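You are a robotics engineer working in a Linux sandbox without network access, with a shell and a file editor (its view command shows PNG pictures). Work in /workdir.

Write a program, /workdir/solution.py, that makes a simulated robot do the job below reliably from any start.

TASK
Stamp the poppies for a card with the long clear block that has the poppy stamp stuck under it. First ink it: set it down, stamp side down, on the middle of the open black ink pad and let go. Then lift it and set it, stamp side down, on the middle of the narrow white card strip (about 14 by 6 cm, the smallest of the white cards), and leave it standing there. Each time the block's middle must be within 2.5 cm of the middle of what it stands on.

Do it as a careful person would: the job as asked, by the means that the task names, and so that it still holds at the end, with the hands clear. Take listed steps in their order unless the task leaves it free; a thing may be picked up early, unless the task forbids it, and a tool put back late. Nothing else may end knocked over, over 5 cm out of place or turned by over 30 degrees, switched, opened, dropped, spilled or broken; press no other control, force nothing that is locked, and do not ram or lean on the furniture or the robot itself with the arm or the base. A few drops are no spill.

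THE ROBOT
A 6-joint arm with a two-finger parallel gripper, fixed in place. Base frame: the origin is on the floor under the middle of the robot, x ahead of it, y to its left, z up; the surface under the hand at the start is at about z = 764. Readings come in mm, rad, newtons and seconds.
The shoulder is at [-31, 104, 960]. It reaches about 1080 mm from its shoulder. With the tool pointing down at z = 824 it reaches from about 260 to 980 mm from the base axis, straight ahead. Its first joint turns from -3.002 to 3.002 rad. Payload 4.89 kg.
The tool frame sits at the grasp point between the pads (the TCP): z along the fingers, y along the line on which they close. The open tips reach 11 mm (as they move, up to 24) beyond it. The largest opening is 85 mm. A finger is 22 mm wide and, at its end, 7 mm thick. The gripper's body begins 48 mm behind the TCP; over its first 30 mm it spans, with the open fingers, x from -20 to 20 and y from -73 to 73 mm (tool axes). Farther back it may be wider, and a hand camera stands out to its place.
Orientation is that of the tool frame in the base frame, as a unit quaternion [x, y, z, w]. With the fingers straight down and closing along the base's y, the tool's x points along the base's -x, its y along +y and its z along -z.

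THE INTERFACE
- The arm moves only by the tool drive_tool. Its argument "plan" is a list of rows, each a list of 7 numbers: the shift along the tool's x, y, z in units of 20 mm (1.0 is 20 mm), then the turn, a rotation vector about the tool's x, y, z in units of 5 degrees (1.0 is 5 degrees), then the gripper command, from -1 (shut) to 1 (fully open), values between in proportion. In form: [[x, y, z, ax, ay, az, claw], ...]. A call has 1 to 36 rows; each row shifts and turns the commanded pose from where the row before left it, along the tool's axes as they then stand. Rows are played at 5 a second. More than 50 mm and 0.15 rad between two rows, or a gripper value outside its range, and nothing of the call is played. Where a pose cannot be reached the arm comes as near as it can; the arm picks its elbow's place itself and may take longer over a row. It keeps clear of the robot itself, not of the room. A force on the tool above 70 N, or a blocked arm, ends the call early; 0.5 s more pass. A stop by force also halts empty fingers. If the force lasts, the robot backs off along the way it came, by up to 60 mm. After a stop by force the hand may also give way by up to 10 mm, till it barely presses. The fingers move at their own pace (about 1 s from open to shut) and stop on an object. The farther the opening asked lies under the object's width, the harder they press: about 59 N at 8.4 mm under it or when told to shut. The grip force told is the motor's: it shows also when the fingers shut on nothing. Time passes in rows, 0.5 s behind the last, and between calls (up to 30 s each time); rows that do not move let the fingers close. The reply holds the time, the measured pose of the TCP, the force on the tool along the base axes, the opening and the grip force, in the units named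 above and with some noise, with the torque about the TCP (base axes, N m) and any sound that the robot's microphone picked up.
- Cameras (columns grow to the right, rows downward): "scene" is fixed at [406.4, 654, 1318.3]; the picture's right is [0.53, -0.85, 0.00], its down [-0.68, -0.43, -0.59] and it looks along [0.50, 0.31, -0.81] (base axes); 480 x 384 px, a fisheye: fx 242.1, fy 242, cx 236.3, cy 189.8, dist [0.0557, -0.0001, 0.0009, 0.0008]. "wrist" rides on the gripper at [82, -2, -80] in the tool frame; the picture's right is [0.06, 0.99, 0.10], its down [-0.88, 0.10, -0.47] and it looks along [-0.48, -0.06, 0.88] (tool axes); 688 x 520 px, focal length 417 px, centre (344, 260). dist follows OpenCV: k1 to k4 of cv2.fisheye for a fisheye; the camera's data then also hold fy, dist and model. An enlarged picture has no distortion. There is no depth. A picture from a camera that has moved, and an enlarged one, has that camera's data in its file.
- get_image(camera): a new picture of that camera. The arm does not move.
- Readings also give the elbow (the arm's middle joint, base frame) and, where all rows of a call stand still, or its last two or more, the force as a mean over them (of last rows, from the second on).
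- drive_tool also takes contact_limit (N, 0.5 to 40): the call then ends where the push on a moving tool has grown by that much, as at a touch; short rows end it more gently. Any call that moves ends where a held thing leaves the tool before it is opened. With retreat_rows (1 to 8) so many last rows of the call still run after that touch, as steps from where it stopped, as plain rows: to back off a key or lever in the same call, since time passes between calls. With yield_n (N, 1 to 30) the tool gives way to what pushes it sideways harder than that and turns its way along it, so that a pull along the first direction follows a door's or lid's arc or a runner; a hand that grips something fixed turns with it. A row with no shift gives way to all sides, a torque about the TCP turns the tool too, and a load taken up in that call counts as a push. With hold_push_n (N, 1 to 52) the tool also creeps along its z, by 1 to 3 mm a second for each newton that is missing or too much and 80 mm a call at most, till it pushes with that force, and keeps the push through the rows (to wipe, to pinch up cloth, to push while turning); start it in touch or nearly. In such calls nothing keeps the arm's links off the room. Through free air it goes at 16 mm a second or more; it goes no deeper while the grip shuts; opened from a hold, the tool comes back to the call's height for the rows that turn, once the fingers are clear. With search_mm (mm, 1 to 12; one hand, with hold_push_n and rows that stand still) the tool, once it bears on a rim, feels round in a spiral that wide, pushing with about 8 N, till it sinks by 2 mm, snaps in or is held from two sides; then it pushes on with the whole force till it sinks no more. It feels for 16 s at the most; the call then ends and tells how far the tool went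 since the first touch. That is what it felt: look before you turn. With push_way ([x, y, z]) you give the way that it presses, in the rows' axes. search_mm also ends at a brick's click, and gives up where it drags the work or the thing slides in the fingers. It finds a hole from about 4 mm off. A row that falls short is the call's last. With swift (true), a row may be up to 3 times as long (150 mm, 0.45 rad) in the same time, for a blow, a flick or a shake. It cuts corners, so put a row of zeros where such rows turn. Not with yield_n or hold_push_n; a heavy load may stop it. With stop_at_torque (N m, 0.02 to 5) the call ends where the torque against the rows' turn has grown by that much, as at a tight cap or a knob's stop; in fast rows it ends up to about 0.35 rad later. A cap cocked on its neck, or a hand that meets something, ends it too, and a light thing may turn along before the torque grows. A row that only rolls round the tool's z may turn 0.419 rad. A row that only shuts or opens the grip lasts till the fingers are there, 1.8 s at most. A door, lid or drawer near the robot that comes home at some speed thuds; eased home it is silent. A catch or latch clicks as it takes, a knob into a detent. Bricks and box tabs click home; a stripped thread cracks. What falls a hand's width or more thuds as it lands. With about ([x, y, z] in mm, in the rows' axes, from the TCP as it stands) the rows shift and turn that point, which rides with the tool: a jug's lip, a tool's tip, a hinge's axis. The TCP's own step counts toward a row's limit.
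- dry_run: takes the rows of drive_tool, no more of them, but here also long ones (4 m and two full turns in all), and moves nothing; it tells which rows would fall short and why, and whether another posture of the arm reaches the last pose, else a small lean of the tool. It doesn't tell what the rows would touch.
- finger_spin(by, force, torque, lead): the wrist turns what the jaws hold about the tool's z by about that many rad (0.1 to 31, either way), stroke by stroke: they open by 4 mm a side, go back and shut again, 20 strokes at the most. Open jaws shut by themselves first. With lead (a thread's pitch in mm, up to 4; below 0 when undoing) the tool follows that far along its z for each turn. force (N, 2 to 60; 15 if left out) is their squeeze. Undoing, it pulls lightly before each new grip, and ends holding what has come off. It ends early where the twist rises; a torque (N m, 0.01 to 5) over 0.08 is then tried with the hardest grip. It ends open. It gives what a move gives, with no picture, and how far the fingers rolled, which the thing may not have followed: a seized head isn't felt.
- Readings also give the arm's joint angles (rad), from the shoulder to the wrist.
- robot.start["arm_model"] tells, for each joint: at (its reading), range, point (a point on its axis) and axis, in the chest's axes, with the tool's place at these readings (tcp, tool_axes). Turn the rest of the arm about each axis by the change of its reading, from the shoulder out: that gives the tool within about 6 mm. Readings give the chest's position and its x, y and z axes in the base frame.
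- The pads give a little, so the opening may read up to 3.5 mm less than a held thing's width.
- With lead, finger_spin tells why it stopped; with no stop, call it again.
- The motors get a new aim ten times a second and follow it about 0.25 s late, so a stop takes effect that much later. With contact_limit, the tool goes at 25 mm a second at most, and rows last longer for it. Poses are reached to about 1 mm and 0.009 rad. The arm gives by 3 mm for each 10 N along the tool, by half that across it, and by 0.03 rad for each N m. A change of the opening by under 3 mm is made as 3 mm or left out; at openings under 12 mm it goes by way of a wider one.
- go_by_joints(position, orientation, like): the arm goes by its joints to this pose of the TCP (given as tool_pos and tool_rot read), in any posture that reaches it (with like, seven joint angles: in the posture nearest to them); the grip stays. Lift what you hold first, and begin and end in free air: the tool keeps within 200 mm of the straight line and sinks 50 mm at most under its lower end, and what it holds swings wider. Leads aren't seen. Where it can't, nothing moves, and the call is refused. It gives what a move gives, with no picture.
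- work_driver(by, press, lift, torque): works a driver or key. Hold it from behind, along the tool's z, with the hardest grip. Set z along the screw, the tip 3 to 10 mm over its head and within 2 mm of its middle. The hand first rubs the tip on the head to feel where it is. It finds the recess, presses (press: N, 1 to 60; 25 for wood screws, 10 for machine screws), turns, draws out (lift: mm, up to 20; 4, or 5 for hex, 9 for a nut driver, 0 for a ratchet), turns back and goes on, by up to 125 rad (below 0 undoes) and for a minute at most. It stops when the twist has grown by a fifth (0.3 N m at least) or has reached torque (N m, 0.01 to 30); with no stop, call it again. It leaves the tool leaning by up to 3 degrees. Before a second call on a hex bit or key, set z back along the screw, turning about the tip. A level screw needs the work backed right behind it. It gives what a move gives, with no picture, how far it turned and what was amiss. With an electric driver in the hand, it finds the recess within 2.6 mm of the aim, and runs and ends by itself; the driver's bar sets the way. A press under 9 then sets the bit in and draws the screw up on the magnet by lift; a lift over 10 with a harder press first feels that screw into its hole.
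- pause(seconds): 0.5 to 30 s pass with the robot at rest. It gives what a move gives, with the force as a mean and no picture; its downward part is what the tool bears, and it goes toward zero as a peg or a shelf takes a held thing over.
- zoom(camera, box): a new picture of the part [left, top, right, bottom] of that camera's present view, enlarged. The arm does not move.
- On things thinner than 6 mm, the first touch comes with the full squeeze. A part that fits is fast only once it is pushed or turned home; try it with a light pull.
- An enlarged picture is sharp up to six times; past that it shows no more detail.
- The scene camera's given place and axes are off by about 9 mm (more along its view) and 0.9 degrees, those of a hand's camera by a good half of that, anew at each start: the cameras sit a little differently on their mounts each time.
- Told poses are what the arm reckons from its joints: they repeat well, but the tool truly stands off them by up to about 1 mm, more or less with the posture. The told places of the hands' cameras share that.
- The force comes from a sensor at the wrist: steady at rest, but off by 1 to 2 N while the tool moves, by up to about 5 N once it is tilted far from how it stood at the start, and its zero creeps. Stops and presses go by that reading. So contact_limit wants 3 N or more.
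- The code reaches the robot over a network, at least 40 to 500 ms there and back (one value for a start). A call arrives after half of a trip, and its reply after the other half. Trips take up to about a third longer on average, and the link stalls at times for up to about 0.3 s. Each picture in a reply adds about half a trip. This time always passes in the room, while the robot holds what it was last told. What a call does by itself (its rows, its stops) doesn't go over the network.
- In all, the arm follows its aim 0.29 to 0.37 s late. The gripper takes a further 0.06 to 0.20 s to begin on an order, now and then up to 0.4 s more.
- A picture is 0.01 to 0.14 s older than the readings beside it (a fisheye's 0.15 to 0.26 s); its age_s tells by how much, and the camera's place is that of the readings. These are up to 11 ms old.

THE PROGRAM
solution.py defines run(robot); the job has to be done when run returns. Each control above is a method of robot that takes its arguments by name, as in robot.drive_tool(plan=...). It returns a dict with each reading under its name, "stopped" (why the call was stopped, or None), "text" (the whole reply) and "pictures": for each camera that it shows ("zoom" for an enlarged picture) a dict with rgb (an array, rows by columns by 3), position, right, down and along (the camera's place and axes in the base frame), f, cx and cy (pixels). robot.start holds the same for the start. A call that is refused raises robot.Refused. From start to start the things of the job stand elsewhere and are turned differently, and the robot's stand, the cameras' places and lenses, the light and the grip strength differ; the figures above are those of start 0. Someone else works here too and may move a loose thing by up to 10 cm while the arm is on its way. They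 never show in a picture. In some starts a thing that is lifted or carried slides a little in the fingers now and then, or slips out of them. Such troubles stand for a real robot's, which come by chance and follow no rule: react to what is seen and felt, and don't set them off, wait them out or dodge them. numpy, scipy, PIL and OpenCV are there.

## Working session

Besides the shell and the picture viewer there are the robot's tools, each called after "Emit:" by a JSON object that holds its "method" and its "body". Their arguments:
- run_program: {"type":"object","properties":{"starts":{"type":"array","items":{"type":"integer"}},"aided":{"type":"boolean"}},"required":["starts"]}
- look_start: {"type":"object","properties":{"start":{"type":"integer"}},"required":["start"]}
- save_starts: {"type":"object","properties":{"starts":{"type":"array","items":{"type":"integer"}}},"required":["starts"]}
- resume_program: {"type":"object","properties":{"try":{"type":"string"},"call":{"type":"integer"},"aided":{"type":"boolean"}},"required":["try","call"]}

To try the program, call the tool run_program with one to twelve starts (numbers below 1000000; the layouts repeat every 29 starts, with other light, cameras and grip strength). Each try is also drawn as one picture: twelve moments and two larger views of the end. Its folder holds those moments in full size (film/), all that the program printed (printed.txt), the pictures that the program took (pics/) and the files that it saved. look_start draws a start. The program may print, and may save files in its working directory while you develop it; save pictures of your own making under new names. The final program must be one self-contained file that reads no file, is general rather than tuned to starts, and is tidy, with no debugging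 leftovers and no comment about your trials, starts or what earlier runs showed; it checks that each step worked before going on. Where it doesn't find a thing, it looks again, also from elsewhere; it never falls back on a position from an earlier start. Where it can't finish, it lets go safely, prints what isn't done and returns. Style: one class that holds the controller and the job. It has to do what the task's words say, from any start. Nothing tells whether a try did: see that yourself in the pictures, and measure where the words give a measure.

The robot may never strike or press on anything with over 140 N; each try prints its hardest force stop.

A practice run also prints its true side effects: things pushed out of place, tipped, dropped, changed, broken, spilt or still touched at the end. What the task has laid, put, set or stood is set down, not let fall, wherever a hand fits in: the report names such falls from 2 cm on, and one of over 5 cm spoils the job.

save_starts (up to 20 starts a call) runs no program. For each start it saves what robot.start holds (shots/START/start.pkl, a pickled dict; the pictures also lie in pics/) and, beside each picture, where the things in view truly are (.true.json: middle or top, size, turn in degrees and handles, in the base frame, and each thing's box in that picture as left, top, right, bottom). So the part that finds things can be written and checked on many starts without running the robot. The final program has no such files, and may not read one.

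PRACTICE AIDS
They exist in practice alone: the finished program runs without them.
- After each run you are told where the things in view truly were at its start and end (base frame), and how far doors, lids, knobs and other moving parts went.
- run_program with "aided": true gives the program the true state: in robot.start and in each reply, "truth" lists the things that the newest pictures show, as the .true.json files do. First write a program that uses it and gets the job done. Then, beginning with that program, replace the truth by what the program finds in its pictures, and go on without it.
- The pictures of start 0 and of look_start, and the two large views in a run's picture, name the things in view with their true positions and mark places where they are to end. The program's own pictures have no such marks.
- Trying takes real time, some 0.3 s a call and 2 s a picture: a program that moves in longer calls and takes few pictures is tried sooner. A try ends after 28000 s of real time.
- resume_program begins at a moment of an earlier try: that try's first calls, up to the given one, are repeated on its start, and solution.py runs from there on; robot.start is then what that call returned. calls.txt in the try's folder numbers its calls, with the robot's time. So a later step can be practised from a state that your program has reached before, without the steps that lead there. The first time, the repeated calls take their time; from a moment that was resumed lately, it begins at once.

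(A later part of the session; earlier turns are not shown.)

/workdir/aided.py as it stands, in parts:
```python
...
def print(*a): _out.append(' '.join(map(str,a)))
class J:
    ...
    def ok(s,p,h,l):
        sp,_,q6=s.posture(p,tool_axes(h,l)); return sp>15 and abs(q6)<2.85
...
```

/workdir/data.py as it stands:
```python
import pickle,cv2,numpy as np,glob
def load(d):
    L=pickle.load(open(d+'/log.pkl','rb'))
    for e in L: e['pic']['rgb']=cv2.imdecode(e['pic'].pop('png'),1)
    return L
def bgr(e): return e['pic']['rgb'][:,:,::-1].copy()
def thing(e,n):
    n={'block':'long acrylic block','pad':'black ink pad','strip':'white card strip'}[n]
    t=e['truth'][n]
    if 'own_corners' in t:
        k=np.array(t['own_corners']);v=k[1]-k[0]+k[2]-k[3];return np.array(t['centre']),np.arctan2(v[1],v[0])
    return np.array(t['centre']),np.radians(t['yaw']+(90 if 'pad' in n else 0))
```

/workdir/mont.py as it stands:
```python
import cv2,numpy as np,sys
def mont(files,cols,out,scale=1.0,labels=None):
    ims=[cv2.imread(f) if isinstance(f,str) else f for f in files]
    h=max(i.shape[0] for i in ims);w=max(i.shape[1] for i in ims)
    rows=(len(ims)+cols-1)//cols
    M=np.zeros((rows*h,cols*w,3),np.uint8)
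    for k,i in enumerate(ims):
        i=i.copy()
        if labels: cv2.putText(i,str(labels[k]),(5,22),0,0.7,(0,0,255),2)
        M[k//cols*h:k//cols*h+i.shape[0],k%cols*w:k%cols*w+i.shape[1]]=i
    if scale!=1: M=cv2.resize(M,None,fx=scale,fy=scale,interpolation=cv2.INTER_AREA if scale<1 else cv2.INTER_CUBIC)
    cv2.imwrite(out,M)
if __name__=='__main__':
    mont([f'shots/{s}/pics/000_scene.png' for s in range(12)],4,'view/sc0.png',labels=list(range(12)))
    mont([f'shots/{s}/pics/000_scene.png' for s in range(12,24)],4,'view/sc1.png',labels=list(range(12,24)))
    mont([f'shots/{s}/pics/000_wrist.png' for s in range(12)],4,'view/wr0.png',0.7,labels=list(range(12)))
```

Emit:
{"method": "run_program", "body": {"starts": [16,0,1,2,3,4,5,6,8,21,23,26], "aided": true}}

```text
start 16: the program ran to its end; ended at 101 s after 58 calls; force stops 0; side effects: none; picture: runs/005_start16/film.png
truly, at the start (base frame, mm): long acrylic block middle [730.0, 409.0, 774.0], turned -41.0 degrees; black ink pad middle [638.0, 843.0, 774.0], turned -92.0 degrees; white card strip middle [537.0, 776.0, 767.0], its own corners [[470.0, 809.0, 768.0], [562.0, 704.0, 767.0], [605.0, 742.0, 768.0], [512.0, 847.0, 768.0]], 100% lying open
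truly, at the end (base frame, mm): long acrylic block middle [537.0, 775.0, 779.0], turned 130.0 degrees; black ink pad middle [637.0, 844.0, 774.0], turned -92.0 degrees; white card strip middle [537.0, 776.0, 767.0], its own corners [[470.0, 809.0, 768.0], [562.0, 704.0, 767.0], [605.0, 742.0, 767.0], [512.0, 847.0, 768.0]], 100% lying open; grid paper middle [524.0, 766.0, 765.0], its own corners [[275.0, 830.0, 765.0], [567.0, 513.0, 765.0], [773.0, 702.0, 765.0], [480.0, 1020.0, 765.0]], 100% lying open; poppy field cling stamp middle [537.0, 776.0, 769.0], turned -50.0 degrees; folded white card base middle [521.0, 797.0, 766.0], its own corners [[436.0, 813.0, 767.0], [530.0, 710.0, 767.0], [530.0, 710.0, 766.0], [436.0, 813.0, 766.0]], 52% lying open; black cutting mat middle [572.0, 805.0, 764.0], turned -47.0 degrees; dragonfly cling stamp middle [429.0, 884.0, 769.0], turned -36.0 degrees; poppy stamp case lid middle [433.0, 957.0, 779.0], turned to -0.0 degrees (shut 0.0, open 184.0); poppy stamp case middle [430.0, 959.0, 772.0], turned -36.0 degrees; wooden heart stamp middle [702.0, 1062.0, 774.0], turned -59.0 degrees; black ink pad lid middle [841.0, 561.0, 769.0], turned -59.0 degrees; wooden fern stamp middle [828.0, 958.0, 774.0], turned -54.0 degrees; plywood gift tag middle [336.0, 1097.0, 764.0], turned 41.0 degrees; wooden star stamp middle [777.0, 1042.0, 774.0], turned -82.0 degrees; square acrylic block middle [893.0, 888.0, 770.0], turned -33.0 degrees
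truly, parts that move: poppy stamp case lid turns from 0 (shut) to 184 (open) degrees: -0 at the start, -0 to -0 on the way, -0 at the end

start 0: the program ran to its end; ended at 92 s after 55 calls; force stops 0; side effects: none; picture: runs/005_start0/film.png
truly, at the start (base frame, mm): long acrylic block middle [574.0, 425.0, 775.0], turned -33.0 degrees; black ink pad middle [496.0, 752.0, 776.0], turned 153.0 degrees; white card strip middle [330.0, 760.0, 769.0], its own corners [[258.0, 783.0, 769.0], [365.0, 693.0, 769.0], [401.0, 737.0, 769.0], [295.0, 827.0, 770.0]], 100% lying open; poppy field cling stamp middle [574.0, 423.0, 766.0], turned 147.0 degrees; grid paper middle [318.0, 749.0, 767.0], its own corners [[62.0, 776.0, 767.0], [397.0, 504.0, 767.0], [573.0, 721.0, 767.0], [238.0, 993.0, 767.0]], 100% lying open; folded white card base middle [310.0, 778.0, 768.0], its own corners [[224.0, 783.0, 769.0], [332.0, 694.0, 769.0], [332.0, 694.0, 767.0], [223.0, 783.0, 767.0]], 52% lying open; black cutting mat middle [360.0, 794.0, 765.0], turned -39.0 degrees
truly, at the end (base frame, mm): long acrylic block middle [330.0, 760.0, 780.0], turned 140.0 degrees; black ink pad middle [496.0, 753.0, 776.0], turned 153.0 degrees; white card strip middle [330.0, 760.0, 768.0], its own corners [[258.0, 783.0, 769.0], [365.0, 693.0, 769.0], [401.0, 737.0, 769.0], [295.0, 827.0, 769.0]], 100% lying open; poppy field cling stamp middle [331.0, 761.0, 770.0], turned -40.0 degrees; grid paper middle [318.0, 749.0, 767.0], its own corners [[62.0, 776.0, 767.0], [397.0, 504.0, 767.0], [573.0, 721.0, 767.0], [238.0, 993.0, 767.0]], 100% lying open; folded white card base middle [310.0, 778.0, 768.0], its own corners [[224.0, 783.0, 769.0], [332.0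, 694.0, 769.0], [332.0, 694.0, 767.0], [224.0, 783.0, 767.0]], 52% lying open; black cutting mat middle [360.0, 794.0, 765.0], turned -39.0 degrees; dragonfly cling stamp middle [207.0, 851.0, 771.0], turned -28.0 degrees; poppy stamp case lid middle [200.0, 925.0, 781.0], turned to -0.0 degrees (shut 0.0, open 184.0); poppy stamp case middle [197.0, 926.0, 773.0], turned -28.0 degrees; wooden fern stamp middle [573.0, 989.0, 775.0], turned -45.0 degrees; wooden heart stamp middle [460.0, 1076.0, 775.0], turned -47.0 degrees; wooden star stamp middle [525.0, 1047.0, 775.0], turned -23.0 degrees; wooden birthday stamp middle [408.0, 1128.0, 775.0], turned -44.0 degrees; black ink pad lid middle [667.0, 600.0, 770.0], turned -40.0 degrees; square acrylic block middle [662.0, 922.0, 772.0], turned -39.0 degrees
truly, parts that move: stamp cleaner spray trigger turns from 0 (shut) to 20 (open) degrees: -0 at the start, -0 to -0 on the way, -0 at the end; poppy stamp case lid turns from 0 (shut) to 184 (open) degrees: -0 at the start, -0 to -0 on the way, -0 at the end

start 1: the program ran to its end; ended at 78 s after 55 calls; force stops 0; side effects: none; picture: runs/005_start1/film.png
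truly, at the start (base frame, mm): long acrylic block middle [715.0, 384.0, 774.0], turned -44.0 degrees; black ink pad middle [687.0, 636.0, 775.0], turned -64.0 degrees; white card strip middle [539.0, 760.0, 768.0], its own corners [[473.0, 796.0, 768.0], [560.0, 687.0, 768.0], [605.0, 723.0, 768.0], [517.0, 832.0, 769.0]], 100% lying open; poppy field cling stamp middle [715.0, 382.0, 765.0], turned 136.0 degrees
truly, at the end (base frame, mm): long acrylic block middle [540.0, 760.0, 779.0], turned -51.0 degrees; black ink pad middle [688.0, 636.0, 775.0], turned -65.0 degrees; white card strip middle [539.0, 760.0, 767.0], its own corners [[473.0, 796.0, 768.0], [560.0, 687.0, 768.0], [605.0, 723.0, 768.0], [517.0, 832.0, 769.0]], 100% lying open; poppy field cling stamp middle [539.0, 759.0, 769.0], turned 129.0 degrees; grid paper middle [525.0, 751.0, 766.0], its own corners [[279.0, 826.0, 766.0], [557.0, 496.0, 766.0], [771.0, 675.0, 766.0], [493.0, 1006.0, 766.0]], 100% lying open; folded white card base middle [523.0, 781.0, 767.0], its own corners [[439.0, 802.0, 768.0], [528.0, 695.0, 768.0], [528.0, 695.0, 766.0], [439.0, 802.0, 766.0]], 52% lying open; black cutting mat middle [575.0, 788.0, 764.0], turned -50.0 degrees; dragonfly cling stamp middle [435.0, 872.0, 770.0], turned -39.0 degrees; poppy stamp case lid middle [442.0, 946.0, 780.0], turned to -0.0 degrees (shut 0.0, open 184.0); poppy stamp case middle [440.0, 948.0, 772.0], turned -39.0 degrees; black ink pad lid middle [839.0, 529.0, 769.0], turned -51.0 degrees; wooden fern stamp middle [835.0, 929.0, 774.0], turned -59.0 degrees; wooden heart stamp middle [726.0, 1038.0, 774.0], turned -38.0 degrees; wooden star stamp middle [782.0, 999.0, 774.0], turned -123.0 degrees; square acrylic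 block middle [889.0, 857.0, 771.0], turned -46.0 degrees; plywood gift tag middle [360.0, 1099.0, 765.0], turned 43.0 degrees
truly, parts that move: stamp cleaner spray trigger turns from 0 (shut) to 20 (open) degrees: -0 at the start, -0 to -0 on the way, -0 at the end; poppy stamp case lid turns from 0 (shut) to 184 (open) degrees: -0 at the start, -0 to -0 on the way, -0 at the end

start 2: the program ran to its end; ended at 89 s after 57 calls; force stops 0; side effects: none; picture: runs/005_start2/film.png
truly, at the start (base frame, mm): long acrylic block middle [758.0, 279.0, 777.0], turned -40.0 degrees; black ink pad middle [688.0, 491.0, 778.0], turned -7.0 degrees; white card strip middle [557.0, 641.0, 770.0], its own corners [[488.0, 673.0, 771.0], [583.0, 570.0, 770.0], [625.0, 609.0, 771.0], [530.0, 712.0, 771.0]], 100% lying open; grid paper middle [543.0, 631.0, 768.0], its own corners [[293.0, 690.0, 768.0], [593.0, 379.0, 768.0], [794.0, 573.0, 768.0], [494.0, 884.0, 768.0]], 100% lying open
truly, at the end (base frame, mm): long acrylic block middle [557.0, 641.0, 782.0], turned -47.0 degrees; black ink pad middle [688.0, 491.0, 778.0], turned -7.0 degrees; white card strip middle [557.0, 641.0, 770.0], its own corners [[488.0, 673.0, 771.0], [583.0, 570.0, 770.0], [625.0, 609.0, 771.0], [530.0, 712.0, 771.0]], 100% lying open; poppy field cling stamp middle [557.0, 639.0, 772.0], turned 133.0 degrees; grid paper middle [543.0, 631.0, 768.0], its own corners [[293.0, 690.0, 768.0], [592.0, 379.0, 768.0], [794.0, 573.0, 768.0], [494.0, 884.0, 768.0]], 100% lying open; folded white card base middle [540.0, 662.0, 769.0], its own corners [[454.0, 677.0, 770.0], [551.0, 576.0, 770.0], [551.0, 576.0, 769.0], [454.0, 677.0, 769.0]], 52% lying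 open; black cutting mat middle [591.0, 671.0, 767.0], turned -46.0 degrees; dragonfly cling stamp middle [446.0, 747.0, 772.0], turned -35.0 degrees; poppy stamp case lid middle [448.0, 821.0, 782.0], turned to -0.0 degrees (shut 0.0, open 184.0); poppy stamp case middle [445.0, 822.0, 775.0], turned -35.0 degrees; wooden heart stamp middle [715.0, 931.0, 777.0], turned -77.0 degrees; wooden fern stamp middle [836.0, 831.0, 777.0], turned -50.0 degrees; wooden star stamp middle [793.0, 896.0, 777.0], turned -129.0 degrees; black ink pad lid middle [867.0, 435.0, 772.0], turned -41.0 degrees; square acrylic block middle [900.0, 762.0, 773.0], turned -62.0 degrees; wooden birthday stamp middle [687.0, 1007.0, 777.0], turned -60.0 degrees
truly, parts that move: poppy stamp case lid turns from 0 (shut) to 184 (open) degrees: -0 at the start, -0 to -0 on the way, -0 at the end

start 3: the program ran to its end; ended at 80 s after 57 calls; force stops 0; side effects: none; picture: runs/005_start3/film.png
truly, at the start (base frame, mm): long acrylic block middle [670.0, 329.0, 767.0], turned -43.0 degrees; black ink pad middle [564.0, 789.0, 767.0], turned 25.0 degrees; white card strip middle [490.0, 702.0, 760.0], its own corners [[424.0, 738.0, 760.0], [513.0, 630.0, 760.0], [557.0, 666.0, 760.0], [468.0, 774.0, 761.0]], 100% lying open; poppy field cling stamp middle [670.0, 327.0, 757.0], turned 137.0 degrees; stamp scrub pad middle [798.0, 181.0, 762.0], turned -52.0 degrees; stamp cleaner spray middle [870.0, 66.0, 867.0], turned 11.0 degrees; sponge middle [854.0, 322.0, 771.0]
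truly, at the end (base frame, mm): long acrylic block middle [491.0, 703.0, 771.0], turned -51.0 degrees; black ink pad middle [563.0, 788.0, 767.0], turned 25.0 degrees; white card strip middle [490.0, 702.0, 760.0], its own corners [[424.0, 738.0, 760.0], [513.0, 630.0, 760.0], [557.0, 666.0, 760.0], [468.0, 774.0, 761.0]], 100% lying open; poppy field cling stamp middle [490.0, 702.0, 761.0], turned 129.0 degrees; folded white card base middle [475.0, 724.0, 759.0], its own corners [[390.0, 744.0, 760.0], [481.0, 637.0, 760.0], [481.0, 637.0, 758.0], [390.0, 744.0, 758.0]], 52% lying open; grid paper middle [476.0, 693.0, 758.0], its own corners [[230.0, 766.0, 758.0], [511.0, 438.0, 758.0], [723.0, 620.0, 758.0], [442.0, 948.0, 758.0]], 100% lying open; black cutting mat middle [527.0, 731.0, 756.0], turned -49.0 degrees; dragonfly cling stamp middle [386.0, 814.0, 762.0], turned -39.0 degrees; poppy stamp case lid middle [392.0, 888.0, 772.0], turned to -0.0 degrees (shut 0.0, open 184.0); poppy stamp case middle [390.0, 890.0, 765.0], turned -39.0 degrees; wooden fern stamp middle [786.0, 878.0, 766.0], turned -64.0 degrees; square acrylic block middle [840.0, 805.0, 763.0], turned -31.0 degrees
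truly, parts that move: stamp cleaner spray trigger turns from 0 (shut) to 20 (open) degrees: -0 at the start, -0 to -0 on the way, -0 at the end; poppy stamp case lid turns from 0 (shut) to 184 (open) degrees: -0 at the start, -0 to -0 on the way, -0 at the end

start 4: the program ran to its end; ended at 83 s after 57 calls; force stops 0; side effects: none; picture: runs/005_start4/film.png
truly, at the start (base frame, mm): long acrylic block middle [699.0, 448.0, 777.0], turned -40.0 degrees; black ink pad middle [692.0, 767.0, 777.0], turned -20.0 degrees; white card strip middle [500.0, 811.0, 770.0], its own corners [[432.0, 843.0, 771.0], [526.0, 740.0, 770.0], [568.0, 779.0, 771.0], [474.0, 882.0, 771.0]], 100% lying open
truly, at the end (base frame, mm): long acrylic block middle [500.0, 811.0, 781.0], turned -48.0 degrees; black ink pad middle [691.0, 767.0, 777.0], turned -21.0 degrees; white card strip middle [500.0, 811.0, 770.0], its own corners [[432.0, 843.0, 770.0], [526.0, 740.0, 770.0], [568.0, 779.0, 770.0], [474.0, 882.0, 771.0]], 100% lying open; grid paper middle [487.0, 801.0, 768.0], its own corners [[237.0, 861.0, 768.0], [535.0, 549.0, 768.0], [737.0, 742.0, 768.0], [439.0, 1054.0, 768.0]], 100% lying open; poppy field cling stamp middle [499.0, 810.0, 771.0], turned 132.0 degrees; folded white card base middle [483.0, 832.0, 769.0], its own corners [[398.0, 847.0, 770.0], [494.0, 746.0, 770.0], [494.0, 746.0, 769.0], [398.0, 847.0, 769.0]], 52% lying open; black cutting mat middle [535.0, 841.0, 767.0], turned -46.0 degrees; dragonfly cling stamp middle [390.0, 917.0, 772.0], turned -35.0 degrees; poppy stamp case lid middle [392.0, 991.0, 782.0], turned to -0.0 degrees (shut 0.0, open 184.0); poppy stamp case middle [390.0, 993.0, 775.0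], turned -35.0 degrees; wooden heart stamp middle [663.0, 1099.0, 776.0], turned -37.0 degrees; wooden fern stamp middle [771.0, 1008.0, 776.0], turned -35.0 degrees; black ink pad lid middle [812.0, 604.0, 771.0], turned -51.0 degrees; wooden star stamp middle [723.0, 1078.0, 776.0], turned -113.0 degrees; plywood gift tag middle [301.0, 1139.0, 767.0], turned 47.0 degrees; square acrylic block middle [846.0, 927.0, 773.0], turned -33.0 degrees
truly, parts that move: stamp cleaner spray trigger turns from 0 (shut) to 20 (open) degrees: -0 at the start, -0 to -0 on the way, -0 at the end; poppy stamp case lid turns from 0 (shut) to 184 (open) degrees: -0 at the start, -0 to -0 on the way, -0 at the end

start 5: the program ran to its end; ended at 42 s after 29 calls; force stops 0; side effects: long block lies mostly off the cloth; picture: runs/005_start5/film.png
truly, at the start (base frame, mm): long acrylic block middle [601.0, 344.0, 776.0], turned -35.0 degrees; black ink pad middle [369.0, 490.0, 776.0], turned 46.0 degrees; white card strip middle [372.0, 690.0, 769.0], its own corners [[302.0, 716.0, 769.0], [404.0, 621.0, 769.0], [443.0, 663.0, 769.0], [340.0, 758.0, 770.0]], 100% lying open; poppy field cling stamp middle [602.0, 342.0, 766.0], turned 145.0 degrees; stamp cleaner spray trigger middle [806.0, 101.0, 944.0], turned to -0.0 degrees (shut 0.0, open 20.0); stamp scrub pad middle [739.0, 216.0, 771.0], turned -57.0 degrees; black ink pad lid middle [702.0, 512.0, 770.0], turned -34.0 degrees; sponge middle [810.0, 371.0, 780.0]; stamp cleaner spray middle [836.0, 111.0, 876.0], turned 19.0 degrees
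truly, at the end (base frame, mm): long acrylic block middle [601.0, 344.0, 776.0], turned -36.0 degrees; black ink pad middle [369.0, 490.0, 776.0], turned 46.0 degrees; white card strip middle [372.0, 690.0, 769.0], its own corners [[302.0, 716.0, 769.0], [404.0, 621.0, 769.0], [443.0, 663.0, 769.0], [340.0, 758.0, 770.0]], 100% lying open; poppy field cling stamp middle [601.0, 342.0, 766.0], turned 144.0 degrees; stamp scrub pad middle [739.0, 216.0, 771.0], turned -57.0 degrees; black ink pad lid middle [702.0, 512.0, 770.0], turned -34.0 degrees; sponge middle [810.0, 371.0, 780.0]; stamp cleaner spray middle [836.0, 111.0, 876.0], turned 19.0 degrees; red ink pad lid middle [783.0, 611.0, 778.0], turned -38.0 degrees; red ink pad middle [783.0, 611.0, 773.0], turned -38.0 degrees; green ink pad lid middle [855.0, 561.0, 778.0], turned -46.0 degrees; green ink pad middle [855.0, 561.0, 773.0], turned -46.0 degrees; blue ink pad lid middle [917.0, 507.0, 778.0], turned -46.0 degrees; blue ink pad middle [917.0, 507.0, 773.0], turned -46.0 degrees; grid paper middle [360.0, 679.0, 767.0], its own corners [[106.0, 718.0, 767.0], [429.0, 431.0, 767.0], [614.0, 640.0, 767.0], [291.0, 927.0, 767.0]], 100% lying open; red marker middle [913.0, 629.0, 770.0], turned -37.0 degrees
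truly, parts that move: stamp cleaner spray trigger turns from 0 (shut) to 20 (open) degrees: -0 at the start, -0 to -0 on the way, -0 at the end; poppy stamp case lid turns from 0 (shut) to 184 (open) degrees: -0 at the start, -0 to -0 on the way, -0 at the end

start 6: the program ran to its end; ended at 76 s after 57 calls; force stops 0; side effects: none; picture: runs/005_start6/film.png
truly, at the start (base frame, mm): long acrylic block middle [694.0, 279.0, 763.0], turned -38.0 degrees; black ink pad middle [544.0, 483.0, 763.0], turned 40.0 degrees; white card strip middle [481.0, 634.0, 756.0], its own corners [[412.0, 664.0, 757.0], [510.0, 564.0, 756.0], [551.0, 605.0, 757.0], [452.0, 704.0, 757.0]], 100% lying open; grid paper middle [468.0, 624.0, 754.0], its own corners [[216.0, 674.0, 754.0], [526.0, 373.0, 754.0], [720.0, 574.0, 754.0], [411.0, 875.0, 754.0]], 100% lying open; poppy field cling stamp middle [694.0, 277.0, 753.0], turned 142.0 degrees; folded white card base middle [463.0, 654.0, 755.0], its own corners [[378.0, 666.0, 756.0], [477.0, 569.0, 756.0], [477.0, 569.0, 755.0], [378.0, 666.0, 755.0]], 52% lying open; black cutting mat middle [515.0, 666.0, 753.0], turned -44.0 degrees; black ink pad lid middle [803.0, 442.0, 758.0], turned -40.0 degrees
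truly, at the end (base frame, mm): long acrylic block middle [481.0, 634.0, 767.0], turned -46.0 degrees; black ink pad middle [545.0, 483.0, 763.0], turned 39.0 degrees; white card strip middle [481.0, 634.0, 756.0], its own corners [[412.0, 664.0, 757.0], [510.0, 564.0, 756.0], [551.0, 605.0, 757.0], [452.0, 704.0, 757.0]], 100% lying open; poppy field cling stamp middle [481.0, 633.0, 758.0], turned 134.0 degrees; black cutting mat middle [515.0, 666.0, 753.0], turned -44.0 degrees; folded white card base middle [463.0, 654.0, 755.0], its own corners [[378.0, 666.0, 756.0], [477.0, 569.0, 756.0], [477.0, 569.0, 755.0], [378.0, 666.0, 755.0]], 52% lying open; grid paper middle [468.0, 624.0, 754.0], its own corners [[216.0, 674.0, 754.0], [526.0, 373.0, 754.0], [720.0, 574.0, 754.0], [411.0, 875.0, 754.0]], 100% lying open; dragonfly cling stamp middle [367.0, 736.0, 758.0], turned -33.0 degrees; poppy stamp case lid middle [367.0, 810.0, 768.0], turned to -0.0 degrees (shut 0.0, open 184.0); poppy stamp case middle [364.0, 812.0, 761.0], turned -33.0 degrees; wooden heart stamp middle [633.0, 937.0, 763.0], turned -37.0 degrees; wooden fern stamp middle [760.0, 831.0, 763.0], turned -32.0 degrees; wooden star stamp middle [705.0, 918.0, 763.0], turned -99.0 degrees; square acrylic block middle [824.0, 769.0, 759.0], turned -34.0 degrees; wooden birthday stamp middle [599.0, 1004.0, 763.0], turned -58.0 degrees; black ink pad lid middle [803.0, 442.0, 758.0], turned -40.0 degrees
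truly, parts that move: poppy stamp case lid turns from 0 (shut) to 184 (open) degrees: -0 at the start, -0 to -0 on the way, -0 at the end

start 8: the program ran to its end; ended at 102 s after 57 calls; force stops 0; side effects: none; picture: runs/005_start8/film.png
truly, at the start (base frame, mm): long acrylic block middle [691.0, 430.0, 774.0], turned -38.0 degrees; black ink pad middle [665.0, 763.0, 775.0], turned -35.0 degrees; white card strip middle [480.0, 787.0, 768.0], its own corners [[411.0, 817.0, 768.0], [508.0, 717.0, 768.0], [549.0, 757.0, 768.0], [452.0, 857.0, 768.0]], 100% lying open; poppy field cling stamp middle [691.0, 428.0, 764.0], turned 142.0 degrees; grid paper middle [467.0, 777.0, 766.0], its own corners [[215.0, 829.0, 766.0], [523.0, 526.0, 766.0], [719.0, 725.0, 766.0], [411.0, 1028.0, 766.0]], 100% lying open; black ink pad lid middle [790.0, 584.0, 769.0], turned -43.0 degrees; sponge middle [844.0, 480.0, 779.0]; folded white card base middle [462.0, 807.0, 766.0], its own corners [[376.0, 820.0, 767.0], [476.0, 721.0, 767.0], [476.0, 721.0, 766.0], [376.0, 820.0, 766.0]], 52% lying open; stamp scrub pad middle [830.0, 308.0, 770.0], turned -33.0 degrees; black cutting mat middle [514.0, 818.0, 764.0], turned -45.0 degrees
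truly, at the end (base frame, mm): long acrylic block middle [480.0, 787.0, 779.0], turned -45.0 degrees; black ink pad middle [664.0, 764.0, 775.0], turned -35.0 degrees; white card strip middle [480.0, 786.0, 767.0], its own corners [[411.0, 816.0, 768.0], [509.0, 716.0, 767.0], [549.0, 756.0, 768.0], [452.0, 856.0, 768.0]], 100% lying open; poppy field cling stamp middle [480.0, 786.0, 769.0], turned 135.0 degrees; grid paper middle [467.0, 777.0, 766.0], its own corners [[215.0, 828.0, 766.0], [523.0, 525.0, 766.0], [719.0, 725.0, 766.0], [411.0, 1028.0, 766.0]], 100% lying open; folded white card base middle [462.0, 807.0, 766.0], its own corners [[377.0, 819.0, 767.0], [476.0, 721.0, 767.0], [476.0, 721.0, 766.0], [377.0, 819.0, 766.0]], 52% lying open; black cutting mat middle [514.0, 818.0, 764.0], turned -45.0 degrees; dragonfly cling stamp middle [366.0, 889.0, 769.0], turned -34.0 degrees; poppy stamp case lid middle [366.0, 963.0, 780.0], turned to -0.0 degrees (shut 0.0, open 184.0); poppy stamp case middle [364.0, 965.0, 772.0], turned -34.0 degrees; black ink pad lid middle [790.0, 584.0, 769.0], turned -43.0 degrees; wooden fern stamp middle [753.0, 993.0, 774.0], turned -40.0 degrees; square acrylic block middle [824.0, 921.0, 770.0], turned -30.0 degrees; red ink pad lid middle [886.0, 686.0, 777.0], turned -41.0 degrees; red ink pad middle [886.0, 686.0, 771.0], turned -41.0 degrees
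truly, parts that move: stamp cleaner spray trigger turns from 0 (shut) to 20 (open) degrees: -0 at the start, -0 to -0 on the way, -0 at the end; poppy stamp case lid turns from 0 (shut) to 184 (open) degrees: -0 at the start, -0 to -0 on the way, -0 at the end

start 21: the program ran to its end; ended at 94 s after 57 calls; force stops 0; side effects: none; picture: runs/005_start21/film.png
truly, at the start (base frame, mm): long acrylic block middle [706.0, 277.0, 767.0], turned -40.0 degrees; black ink pad middle [655.0, 548.0, 767.0], turned 10.0 degrees; white card strip middle [503.0, 638.0, 760.0], its own corners [[435.0, 670.0, 760.0], [530.0, 568.0, 760.0], [572.0, 607.0, 760.0], [476.0, 709.0, 761.0]], 100% lying open; plate of the stamping platform middle [82.0, 961.0, 770.0], turned to -0.2 degrees (shut 0.0, open 108.0)
truly, at the end (base frame, mm): long acrylic block middle [503.0, 638.0, 771.0], turned -47.0 degrees; black ink pad middle [656.0, 549.0, 767.0], turned 10.0 degrees; white card strip middle [503.0, 638.0, 760.0], its own corners [[435.0, 670.0, 760.0], [530.0, 568.0, 760.0], [572.0, 607.0, 760.0], [477.0, 709.0, 761.0]], 100% lying open; poppy field cling stamp middle [503.0, 637.0, 761.0], turned 133.0 degrees; grid paper middle [490.0, 629.0, 758.0], its own corners [[239.0, 686.0, 758.0], [540.0, 376.0, 758.0], [740.0, 571.0, 758.0], [440.0, 881.0, 758.0]], 100% lying open; folded white card base middle [486.0, 659.0, 759.0], its own corners [[400.0, 674.0, 760.0], [497.0, 573.0, 760.0], [497.0, 573.0, 759.0], [400.0, 674.0, 758.0]], 52% lying open; black cutting mat middle [538.0, 669.0, 756.0], turned -46.0 degrees; dragonfly cling stamp middle [392.0, 744.0, 762.0], turned -35.0 degrees; poppy stamp case lid middle [393.0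, 818.0, 772.0], turned to -0.0 degrees (shut 0.0, open 184.0); poppy stamp case middle [391.0, 819.0, 765.0], turned -35.0 degrees; wooden fern stamp middle [786.0, 826.0, 766.0], turned -29.0 degrees; black ink pad lid middle [807.0, 431.0, 761.0], turned -39.0 degrees; square acrylic block middle [841.0, 758.0, 763.0], turned -47.0 degrees; wooden birthday stamp middle [632.0, 1005.0, 766.0], turned -60.0 degrees; red ink pad lid middle [907.0, 529.0, 769.0], turned -43.0 degrees; plywood gift tag middle [301.0, 964.0, 757.0], turned 47.0 degrees
truly, parts that move: plate of the stamping platform turns from 0 (shut) to 108 (open) degrees: -0.2 at the start, -0.2 to -0.2 on the way, -0.2 at the end; stamp cleaner spray trigger turns from 0 (shut) to 20 (open) degrees: -0 at the start, -0 to -0 on the way, -0 at the end; poppy stamp case lid turns from 0 (shut) to 184 (open) degrees: -0 at the start, -0 to -0 on the way, -0 at the end

start 23: the program ran to its end; ended at 79 s after 57 calls; force stops 0; side effects: none; picture: runs/005_start23/film.png
truly, at the start (base frame, mm): long acrylic block middle [783.0, 317.0, 769.0], turned -40.0 degrees; black ink pad middle [767.0, 619.0, 770.0], turned 137.0 degrees; white card strip middle [580.0, 678.0, 763.0], its own corners [[511.0, 710.0, 763.0], [607.0, 608.0, 763.0], [648.0, 647.0, 763.0], [553.0, 749.0, 763.0]], 100% lying open
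truly, at the end (base frame, mm): long acrylic block middle [580.0, 679.0, 774.0], turned -47.0 degrees; black ink pad middle [767.0, 619.0, 770.0], turned 137.0 degrees; white card strip middle [580.0, 678.0, 762.0], its own corners [[511.0, 710.0, 763.0], [607.0, 608.0, 763.0], [648.0, 647.0, 763.0], [553.0, 749.0, 764.0]], 100% lying open; poppy field cling stamp middle [580.0, 678.0, 764.0], turned 133.0 degrees; grid paper middle [567.0, 668.0, 761.0], its own corners [[316.0, 726.0, 761.0], [617.0, 416.0, 761.0], [817.0, 611.0, 761.0], [516.0, 921.0, 761.0]], 100% lying open; folded white card base middle [563.0, 699.0, 762.0], its own corners [[477.0, 713.0, 762.0], [574.0, 613.0, 763.0], [574.0, 613.0, 761.0], [477.0, 713.0, 761.0]], 52% lying open; black cutting mat middle [614.0, 709.0, 759.0], turned -46.0 degrees; dragonfly cling stamp middle [469.0, 783.0, 764.0], turned -35.0 degrees; poppy stamp case lid middle [470.0, 857.0, 775.0], turned to -0.0 degrees (shut 0.0, open 184.0); poppy stamp case middle [468.0, 859.0, 767.0], turned -35.0 degrees; black ink pad lid middle [883.0, 473.0, 764.0], turned -42.0 degrees; wooden heart stamp middle [736.0, 965.0, 769.0], turned -56.0 degrees; wooden fern stamp middle [856.0, 880.0, 769.0], turned -29.0 degrees; wooden star stamp middle [797.0, 936.0, 769.0], turned -20.0 degrees; square acrylic block middle [918.0, 806.0, 766.0], turned -45.0 degrees; plywood gift tag middle [377.0, 1004.0, 760.0], turned 47.0 degrees
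truly, parts that move: poppy stamp case lid turns from 0 (shut) to 184 (open) degrees: -0 at the start, -0 to -0 on the way, -0 at the end

start 26: the program ran to its end; ended at 78 s after 57 calls; force stops 0; side effects: none; picture: runs/005_start26/film.png
truly, at the start (base frame, mm): long acrylic block middle [684.0, 348.0, 772.0], turned -43.0 degrees; black ink pad middle [565.0, 500.0, 773.0], turned 102.0 degrees; white card strip middle [503.0, 721.0, 765.0], its own corners [[436.0, 756.0, 766.0], [525.0, 649.0, 765.0], [569.0, 685.0, 766.0], [480.0, 793.0, 766.0]], 100% lying open
truly, at the end (base frame, mm): long acrylic block middle [503.0, 721.0, 776.0], turned -51.0 degrees; black ink pad middle [565.0, 500.0, 773.0], turned 102.0 degrees; white card strip middle [502.0, 721.0, 765.0], its own corners [[436.0, 756.0, 766.0], [525.0, 649.0, 765.0], [569.0, 685.0, 766.0], [480.0, 793.0, 766.0]], 100% lying open; poppy field cling stamp middle [503.0, 720.0, 767.0], turned 129.0 degrees; grid paper middle [489.0, 712.0, 763.0], its own corners [[242.0, 783.0, 763.0], [524.0, 457.0, 763.0], [736.0, 640.0, 763.0], [453.0, 966.0, 763.0]], 100% lying open; folded white card base middle [487.0, 742.0, 764.0], its own corners [[402.0, 761.0, 765.0], [493.0, 656.0, 765.0], [493.0, 656.0, 764.0], [402.0, 761.0, 764.0]], 52% lying open; black cutting mat middle [539.0, 749.0, 762.0], turned -49.0 degrees; dragonfly cling stamp middle [398.0, 832.0, 767.0], turned -38.0 degrees; poppy stamp case lid middle [403.0, 906.0, 777.0], turned to -0.0 degrees (shut 0.0, open 184.0); poppy stamp case middle [401.0, 908.0, 770.0], turned -38.0 degrees; wooden heart stamp middle [677.0, 1004.0, 772.0], turned -28.0 degrees; wooden fern stamp middle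 [787.0, 912.0, 772.0], turned -95.0 degrees; wooden star stamp middle [745.0, 980.0, 772.0], turned -44.0 degrees; black ink pad lid middle [805.0, 492.0, 767.0], turned -64.0 degrees; wooden birthday stamp middle [652.0, 1079.0, 772.0], turned -63.0 degrees; wooden thank-you stamp middle [584.0, 1123.0, 772.0], turned -40.0 degrees
truly, parts that move: stamp cleaner spray trigger turns from 0 (shut) to 20 (open) degrees: -0 at the start, -0 to -0 on the way, -0 at the end; poppy stamp case lid turns from 0 (shut) to 184 (open) degrees: -0 at the start, -0 to -0 on the way, -0 at the end
```

```bash
cd /workdir; cut -c1-220 runs/005_start5/out.txt | grep -v "^chest\|^elbow\|^joint"; echo; for d in runs/005*; do echo $d $(grep -h "^plan" $d/out.txt) $(grep -h "^touch" $d/out.txt | awk '{printf "%.1f %.1f",$5,$7}') $(grep -h "grip -1" $d/out.txt | awk '{print $3,$4}'); done
```

```text
arm [ 6.000e+01 -1.000e-01  9.602e+02] 133.99669999999998 817.0539768805221 99.97302999999994 242.1062599999999
plan [  0. -35. -44.   0.]
 move [601. 344. 850.] h-35 l0 err [ 0.1  0.2 -0.2] 0.4 None F [-0.2, 0.2, 0.5] w 85.2 0.0 t 24.2
 move [601. 344. 804.] h-35 l0 err [ 0.  -0.1  0. ] 0.3 None F [-0.1, 0.1, 0.4] w 85.2 0.0 t 26.2
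 move [601. 344. 782.] h-35 l0 err [-0.2 -0.1 -0.2] 0.5 None F [0.3, 0.0, 0.6] w 85.2 0.0 t 28.7
 move [601. 344. 768.] h-35 l0 err [0.4 0.4 7. ] 0.4 stopped in row 10: the force on the tool changed by as much as was asked; the commanded pose now lies on the row's line, as far along as the tool got F [0.1, 0.0, 0.3]
touch: tcp over base 10.0 model 11.0
 move [601. 344. 788.] h-35 l0 err [0.  0.3 0. ] 0.2 None F [0.1, -0.4, -0.5] w 85.2 0.0 t 33.0
 grip -1 59.1 28.9 [601.2, 344.6, 787.9] [0.3, -0.2, -0.1]
TROUBLE t: 37.0
tool_pos: [600.7, 343.3, 822.2]
tool_rot: [0.302, 0.953, 0.0, 0.001]
ft_force: [0.6, -0.1, -1.0]
mean force: [0.12, 0.01, -0.61]
wrist_torque: [0.02, 0.07, -0.01]
gripper_width: 47.7
grasp_force: 0.8
stopped in row 6: the held thing left the tool; the commanded pose is now the measured one
 move [601. 343. 892.] h-35 l0 err [-0.3 -0.2  0. ] 0.2 None F [-0.3, 0.2, -0.4] w 0.0 15.2 t 39.0
 grip 1 85.2 0.1 [600.4, 343.1, 892.1] [0.0, 0.1, -0.4]

runs/005_start0 plan [ 0. -33. 63. 0.] plan [ 0. 64. -220. 0.] 11.2 11.0 58.9 56.8 58.9 57.0
runs/005_start1 plan [ 0. -44. 26. 0.] plan [ 0. 25. -51. 0.] 10.8 11.0 59.2 27.7 58.8 27.4
runs/005_start16 plan [ 40. 139. -152. 30.] plan [ 40. 208. -49. 0.] 15.3 15.5 58.9 63.1 59.2 62.7
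runs/005_start2 plan [ 0. -40. -97. 0.] plan [ 0. 83. -227. 0.] 11.2 11.0 58.8 53.9 59.2 54.3
runs/005_start21 plan [ 0. -40. -80. 0.] plan [ 0. 100. -227. 0.] 10.3 11.0 58.8 60.3 59.2 60.1
runs/005_start23 plan [ 10. -40. 232. 5.] plan [ 10. -128. -47. 0.] 12.4 12.7 59.2 79.6 59.2 79.4
runs/005_start26 plan [ 0. -43. 12. 0.] plan [ 0. 12. -50. 0.] 10.1 11.0 58.7 36.5 58.7 36.2
runs/005_start3 plan [ 18. -43. -65. 0.] plan [ 18. -65. -51. 0.] 12.4 13.9 59.1 90.4 59.1 90.3
runs/005_start4 plan [ 25. -40. -110. 0.] plan [ 25. -110. -48. 0.] 14.1 14.6 59.2 86.9 58.7 86.1
runs/005_start5 plan [ 0. -35. -44. 0.] 10.0 11.0 59.1 28.9
runs/005_start6 plan [ 0. -38. -50. 0.] plan [ 0. -51. -46. 0.] 10.4 11.0 58.7 37.2 59.0 37.0
runs/005_start8 plan [ 18. -38. -120. 5.] plan [ 18. -120. -46. 0.] 14.1 13.9 58.7 71.0 58.7 70.5
```

```bash
cd /workdir; cat > t_cal.py <<'E'
from data import *
from scipy.spatial.transform import Rotation as Rot
from scipy.optimize import least_squares
import time,itertools
def cam(p,fix=np.zeros(6)):
    A=np.column_stack([p['right'],p['down'],p['along']])
    return p['position']+A@fix[:3],A@Rot.from_rotvec(fix[3:]).as_matrix()
def K(p): return np.array([[p['f'],0,p['cx']-.5],[0,p['f'],p['cy']-.5],[0,0,1]])
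def ortho(p,fix,c,yaw,size,res):
    o,A=cam(p,fix);u=np.array([np.cos(yaw),np.sin(yaw),0]);v=np.array([-u[1],u[0],0]);w,h=int(size[0]/res)|1,int(size[1]/res)|1
    H=K(p)@A.T@np.column_stack([u*res,v*res,c-o-u*res*(w//2)-v*res*(h//2)])
    return cv2.warpPerspective(p['rgb'],H,(w,h),flags=cv2.INTER_LINEAR|cv2.WARP_INVERSE_MAP)
def calib(pics):
    sift=cv2.SIFT_create(1200,contrastThreshold=0.02);F=[]
    for p in pics:
        k,d=sift.detectAndCompute(cv2.cvtColor(p['rgb'],cv2.COLOR_RGB2GRAY),None)
        F.append((np.c_[[q.pt for q in k],np.ones(len(k))]@np.linalg.inv(K(p)).T,d))
    def meet(i,j,a,b,fix):
        (o1,A1),(o2,A2)=cam(pics[i],fix),cam(pics[j],fix);r1,r2=a@A1.T,b@A2.T
        n=np.cross(r1,r2);nn=np.linalg.norm(n,axis=1)
        t=np.einsum('ij,ij->i',np.cross(o2-o1,r2),n)/nn**2
        return n@(o2-o1)/nn,o1[2]+t*r1[:,2],nn
    P=[]
    for i,j in itertools.combinations(range(len(pics)),2):
        m=[a for a,b in cv2.BFMatcher().knnMatch(F[i][1],F[j][1],k=2) if a.distance<0.8*b.distance]
        if not m: continue
        a,b=F[i][0][[x.queryIdx for x in m]],F[j][0][[x.trainIdx for x in m]]
        g,z,nn=meet(i,j,a,b,np.zeros(6));ok=(abs(g)<12)&(abs(z-764)<40)&(nn>0.15)
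        if ok.sum()>=8: P.append((i,j,a[ok],b[ok]))
    sc=np.array([4,4,4,.008,.008,.008])
    f=lambda x:np.concatenate([meet(*q,x*sc)[0]/0.5 for q in P]+[x]*3)
    x=least_squares(f,np.zeros(6),loss='soft_l1').x
    r=least_squares(f,x,loss='cauchy');fix=r.x*sc
    z=np.concatenate([meet(*q,fix)[1][abs(meet(*q,fix)[0])<1] for q in P]);z0=np.concatenate([meet(*q,fix*0)[1] for q in P])
    return fix,np.percentile(z,[25,50,75]),np.median(z0),len(z),np.median(abs(r.fun))*.5
if __name__=='__main__':
  for d in sorted(glob.glob('runs/005*')):
    L=load(d);T={e['tag']:e for e in L};tz=thing(L[0],'block')[0][2]-11.3
    for tags in (['survey20','survey45','survey70','strip_a','pad','block'],['survey20','survey45','survey70','strip_a','strip_b','pad','block','c1_hover']):
        t=time.time();fix,z,z0,n,res=calib([T[t]['pic'] for t in tags])
        print(d[9:],np.round(fix[:3],1),np.round(np.degrees(fix[3:]),2),np.round(z-tz,1),'raw %.1f n %d res %.2f t %.1f'%(z0-tz,n,res,time.time()-t))
E
python3 t_cal.py
```

```text
start0 [-1.3 -4.2  1.7] [-0.26 -0.71  0.22] [3.3 4.3 5.4] raw 6.2 n 293 res 0.27 t 0.9
start0 [-1.8 -3.1  1.7] [-0.25 -0.73  0.25] [3.7 4.2 5. ] raw 9.2 n 549 res 0.22 t 1.4
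start1 [-5.  -3.1 -1.6] [-0.33 -0.18  0.42] [1.5 1.9 2.8] raw 0.3 n 406 res 0.21 t 0.9
start1 [-3.6 -1.2 -3.1] [-0.32 -0.18  0.33] [3.4 3.8 4.1] raw 2.8 n 915 res 0.17 t 1.4
start16 [-2.6 -0.7 -1.9] [ 0.09 -0.51  0.04] [0.7 2.1 3. ] raw -0.3 n 256 res 0.25 t 1.0
start16 [-4.6  0.  -2.5] [ 0.08 -0.49  0.15] [2.5 3.3 4.1] raw 4.0 n 596 res 0.17 t 1.3
start2 [ 0.8 -1.6 -1.2] [ 0.01  0.32 -0.39] [3.  3.4 4.2] raw 2.5 n 608 res 0.18 t 0.8
start2 [-0.9 -1.1 -1.5] [-0.01  0.31 -0.27] [3.4 3.7 4.2] raw 3.3 n 1048 res 0.16 t 1.2
start21 [-6.2 -3.1 -3. ] [ 0.29 -0.04 -0.2 ] [1.3 1.8 3.5] raw 0.3 n 418 res 0.19 t 0.8
start21 [-4.3 -3.8 -3.5] [ 0.23 -0.03 -0.33] [2.2 2.7 3.1] raw 3.9 n 743 res 0.18 t 1.2
start23 [-3.4 -4.7  3.1] [-0.15  0.07 -0.15] [2.5 3.  3.8] raw 6.4 n 285 res 0.16 t 0.8
start23 [-2.6 -5.7  3.2] [-0.15  0.06 -0.21] [2.2 2.8 3.7] raw 6.0 n 773 res 0.11 t 1.3
start26 [-1.2 -2.1 -1.7] [-0.6  -0.61 -0.12] [1.7 2.2 2.6] raw -0.2 n 575 res 0.16 t 0.9
start26 [ 0.4 -3.4 -2.3] [-0.7  -0.61 -0.23] [2.6 3.  3.4] raw 1.3 n 1028 res 0.16 t 1.3
start3 [ 1.8 -4.  -4.6] [ 0.03 -0.19  0.21] [0.9 1.5 2.5] raw -3.1 n 487 res 0.16 t 0.9
start3 [ 1.9 -3.8 -5. ] [ 0.   -0.19  0.2 ] [1.7 2.1 2.7] raw 2.7 n 926 res 0.13 t 1.3
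start4 [-3.3 -4.  -6.7] [-0.47  0.04  0.28] [2.  2.6 9.9] raw -4.7 n 174 res 0.31 t 0.8
start4 [-2.7 -4.  -7.3] [-0.5   0.05  0.24] [2.5 3.  4.2] raw 3.6 n 510 res 0.19 t 1.2
start5 [ 3.9 -3.   3.8] [0.33 0.09 0.2 ] [1.  1.5 2. ] raw 4.8 n 638 res 0.15 t 0.8
start5 [ 3.  -4.1  3.1] [0.25 0.07 0.26] [2.2 2.5 2.8] raw 4.7 n 1169 res 0.13 t 1.3
start6 [1.1 0.2 3.7] [-0.21 -0.12 -0.01] [3.5 3.9 4.5] raw 7.8 n 568 res 0.13 t 0.9
start6 [ 1.9 -1.2  4.8] [-0.17 -0.11 -0.05] [2.7 3.2 4. ] raw 6.6 n 958 res 0.17 t 1.4
start8 [-3.3 -0.6  3.2] [-0.16 -0.15  0.14] [3.2 4.  4.5] raw 7.7 n 234 res 0.16 t 0.8
start8 [-1.6 -1.4  3.6] [-0.17 -0.15  0.04] [3.1 3.6 4.2] raw 7.0 n 708 res 0.11 t 1.2
```

```bash
cd /workdir; cat > t_crop.py <<'E'
from t_cal import *
from mont import mont
o=[];lab=[]
for d in sorted(glob.glob('runs/005*')):
    L=load(d);T={e['tag']:e for e in L}
    fix=calib([T[t]['pic'] for t in ['survey20','survey45','survey70','strip_a','strip_b','pad','block','c1_hover']])[0]
    np.save(d+'/fix.npy',fix)
    for tag,n,dz in (('block','block',-8),('pad','pad',9),('strip_az','strip',0),('strip_bz','strip',0)):
        c,y=thing(T[tag],n)
        o.append(ortho(T[tag]['pic'],fix,c+[0,0,dz],y,(190,120),0.8)[:,:,::-1].copy());lab.append(d[14:] if n=='block' else '')
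mont(o,8,'view/a.png',labels=lab)
E
python3 t_crop.py
```

```text
(no output)
```

View /workdir/view/a.png

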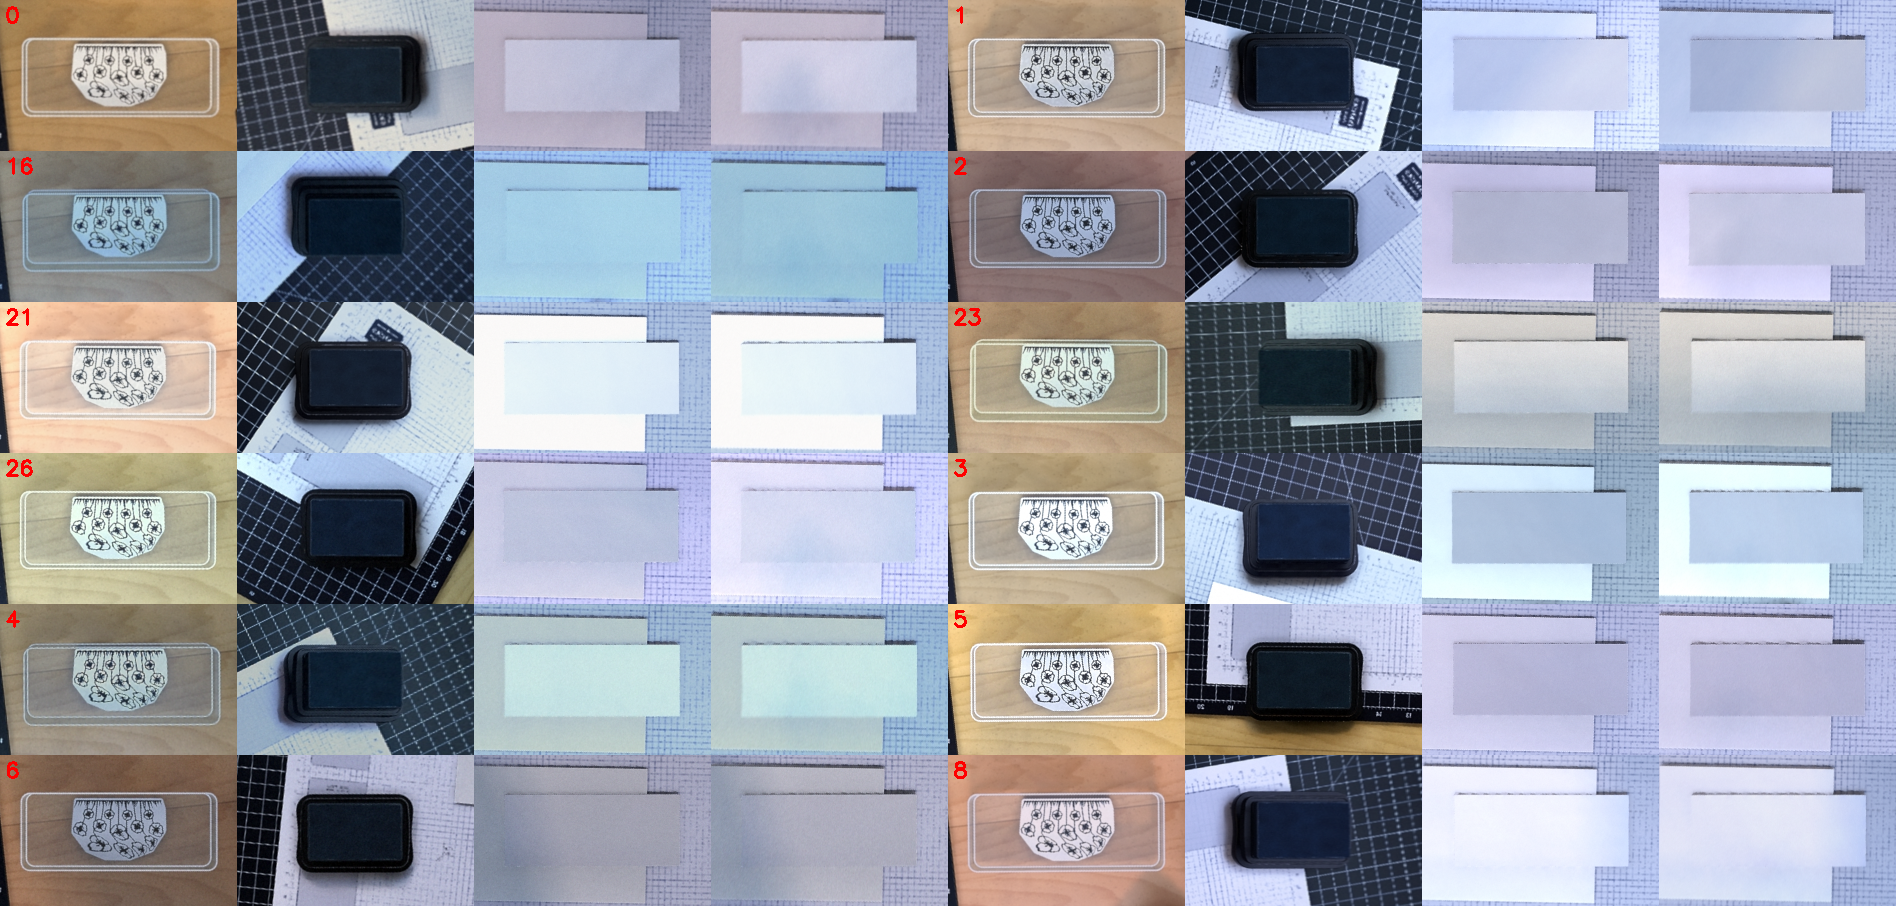

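```bash
cd /workdir; cat > t_crop2.py <<'E'
from t_cal import *
from mont import mont
o=[];lab=[]
for s in (0,16,21,3,4,6,8):
    d=f'runs/005_start{s}'
    L=load(d);T={e['tag']:e for e in L};fix=np.load(d+'/fix.npy')
    for tag,n,dz in (('c1_off70','pad',9),('c1_over','pad',9),('c1_after','pad',9),('c2_off70','strip',0),('c2_over','strip',0),('c2_after','strip',0),('end','strip',0),('survey70','case',0)):
        if tag not in T: o.append(np.zeros((9,9,3),np.uint8));lab.append('');continue
        if n=='case': t=T[tag]['truth']['poppy stamp case lid'];c,y=np.array(t['centre']),np.radians(t['yaw'])
        else: c,y=thing(T[tag],n)
        o.append(ortho(T[tag]['pic'],fix,c+[0,0,dz],y,(190,120),0.8)[:,:,::-1].copy());lab.append(tag if s==0 else '')
mont(o,8,'view/a.png',labels=lab)
E
python3 t_crop2.py
```

```text
Traceback (most recent call last):
  File "/workdir/t_crop2.py", line 9, in <module>
    if n=='case': t=T[tag]['truth']['poppy stamp case lid'];c,y=np.array(t['centre']),np.radians(t['yaw'])
                    ~~~~~~~~~~~~~~~^^^^^^^^^^^^^^^^^^^^^^^^
KeyError: 'poppy stamp case lid'
```

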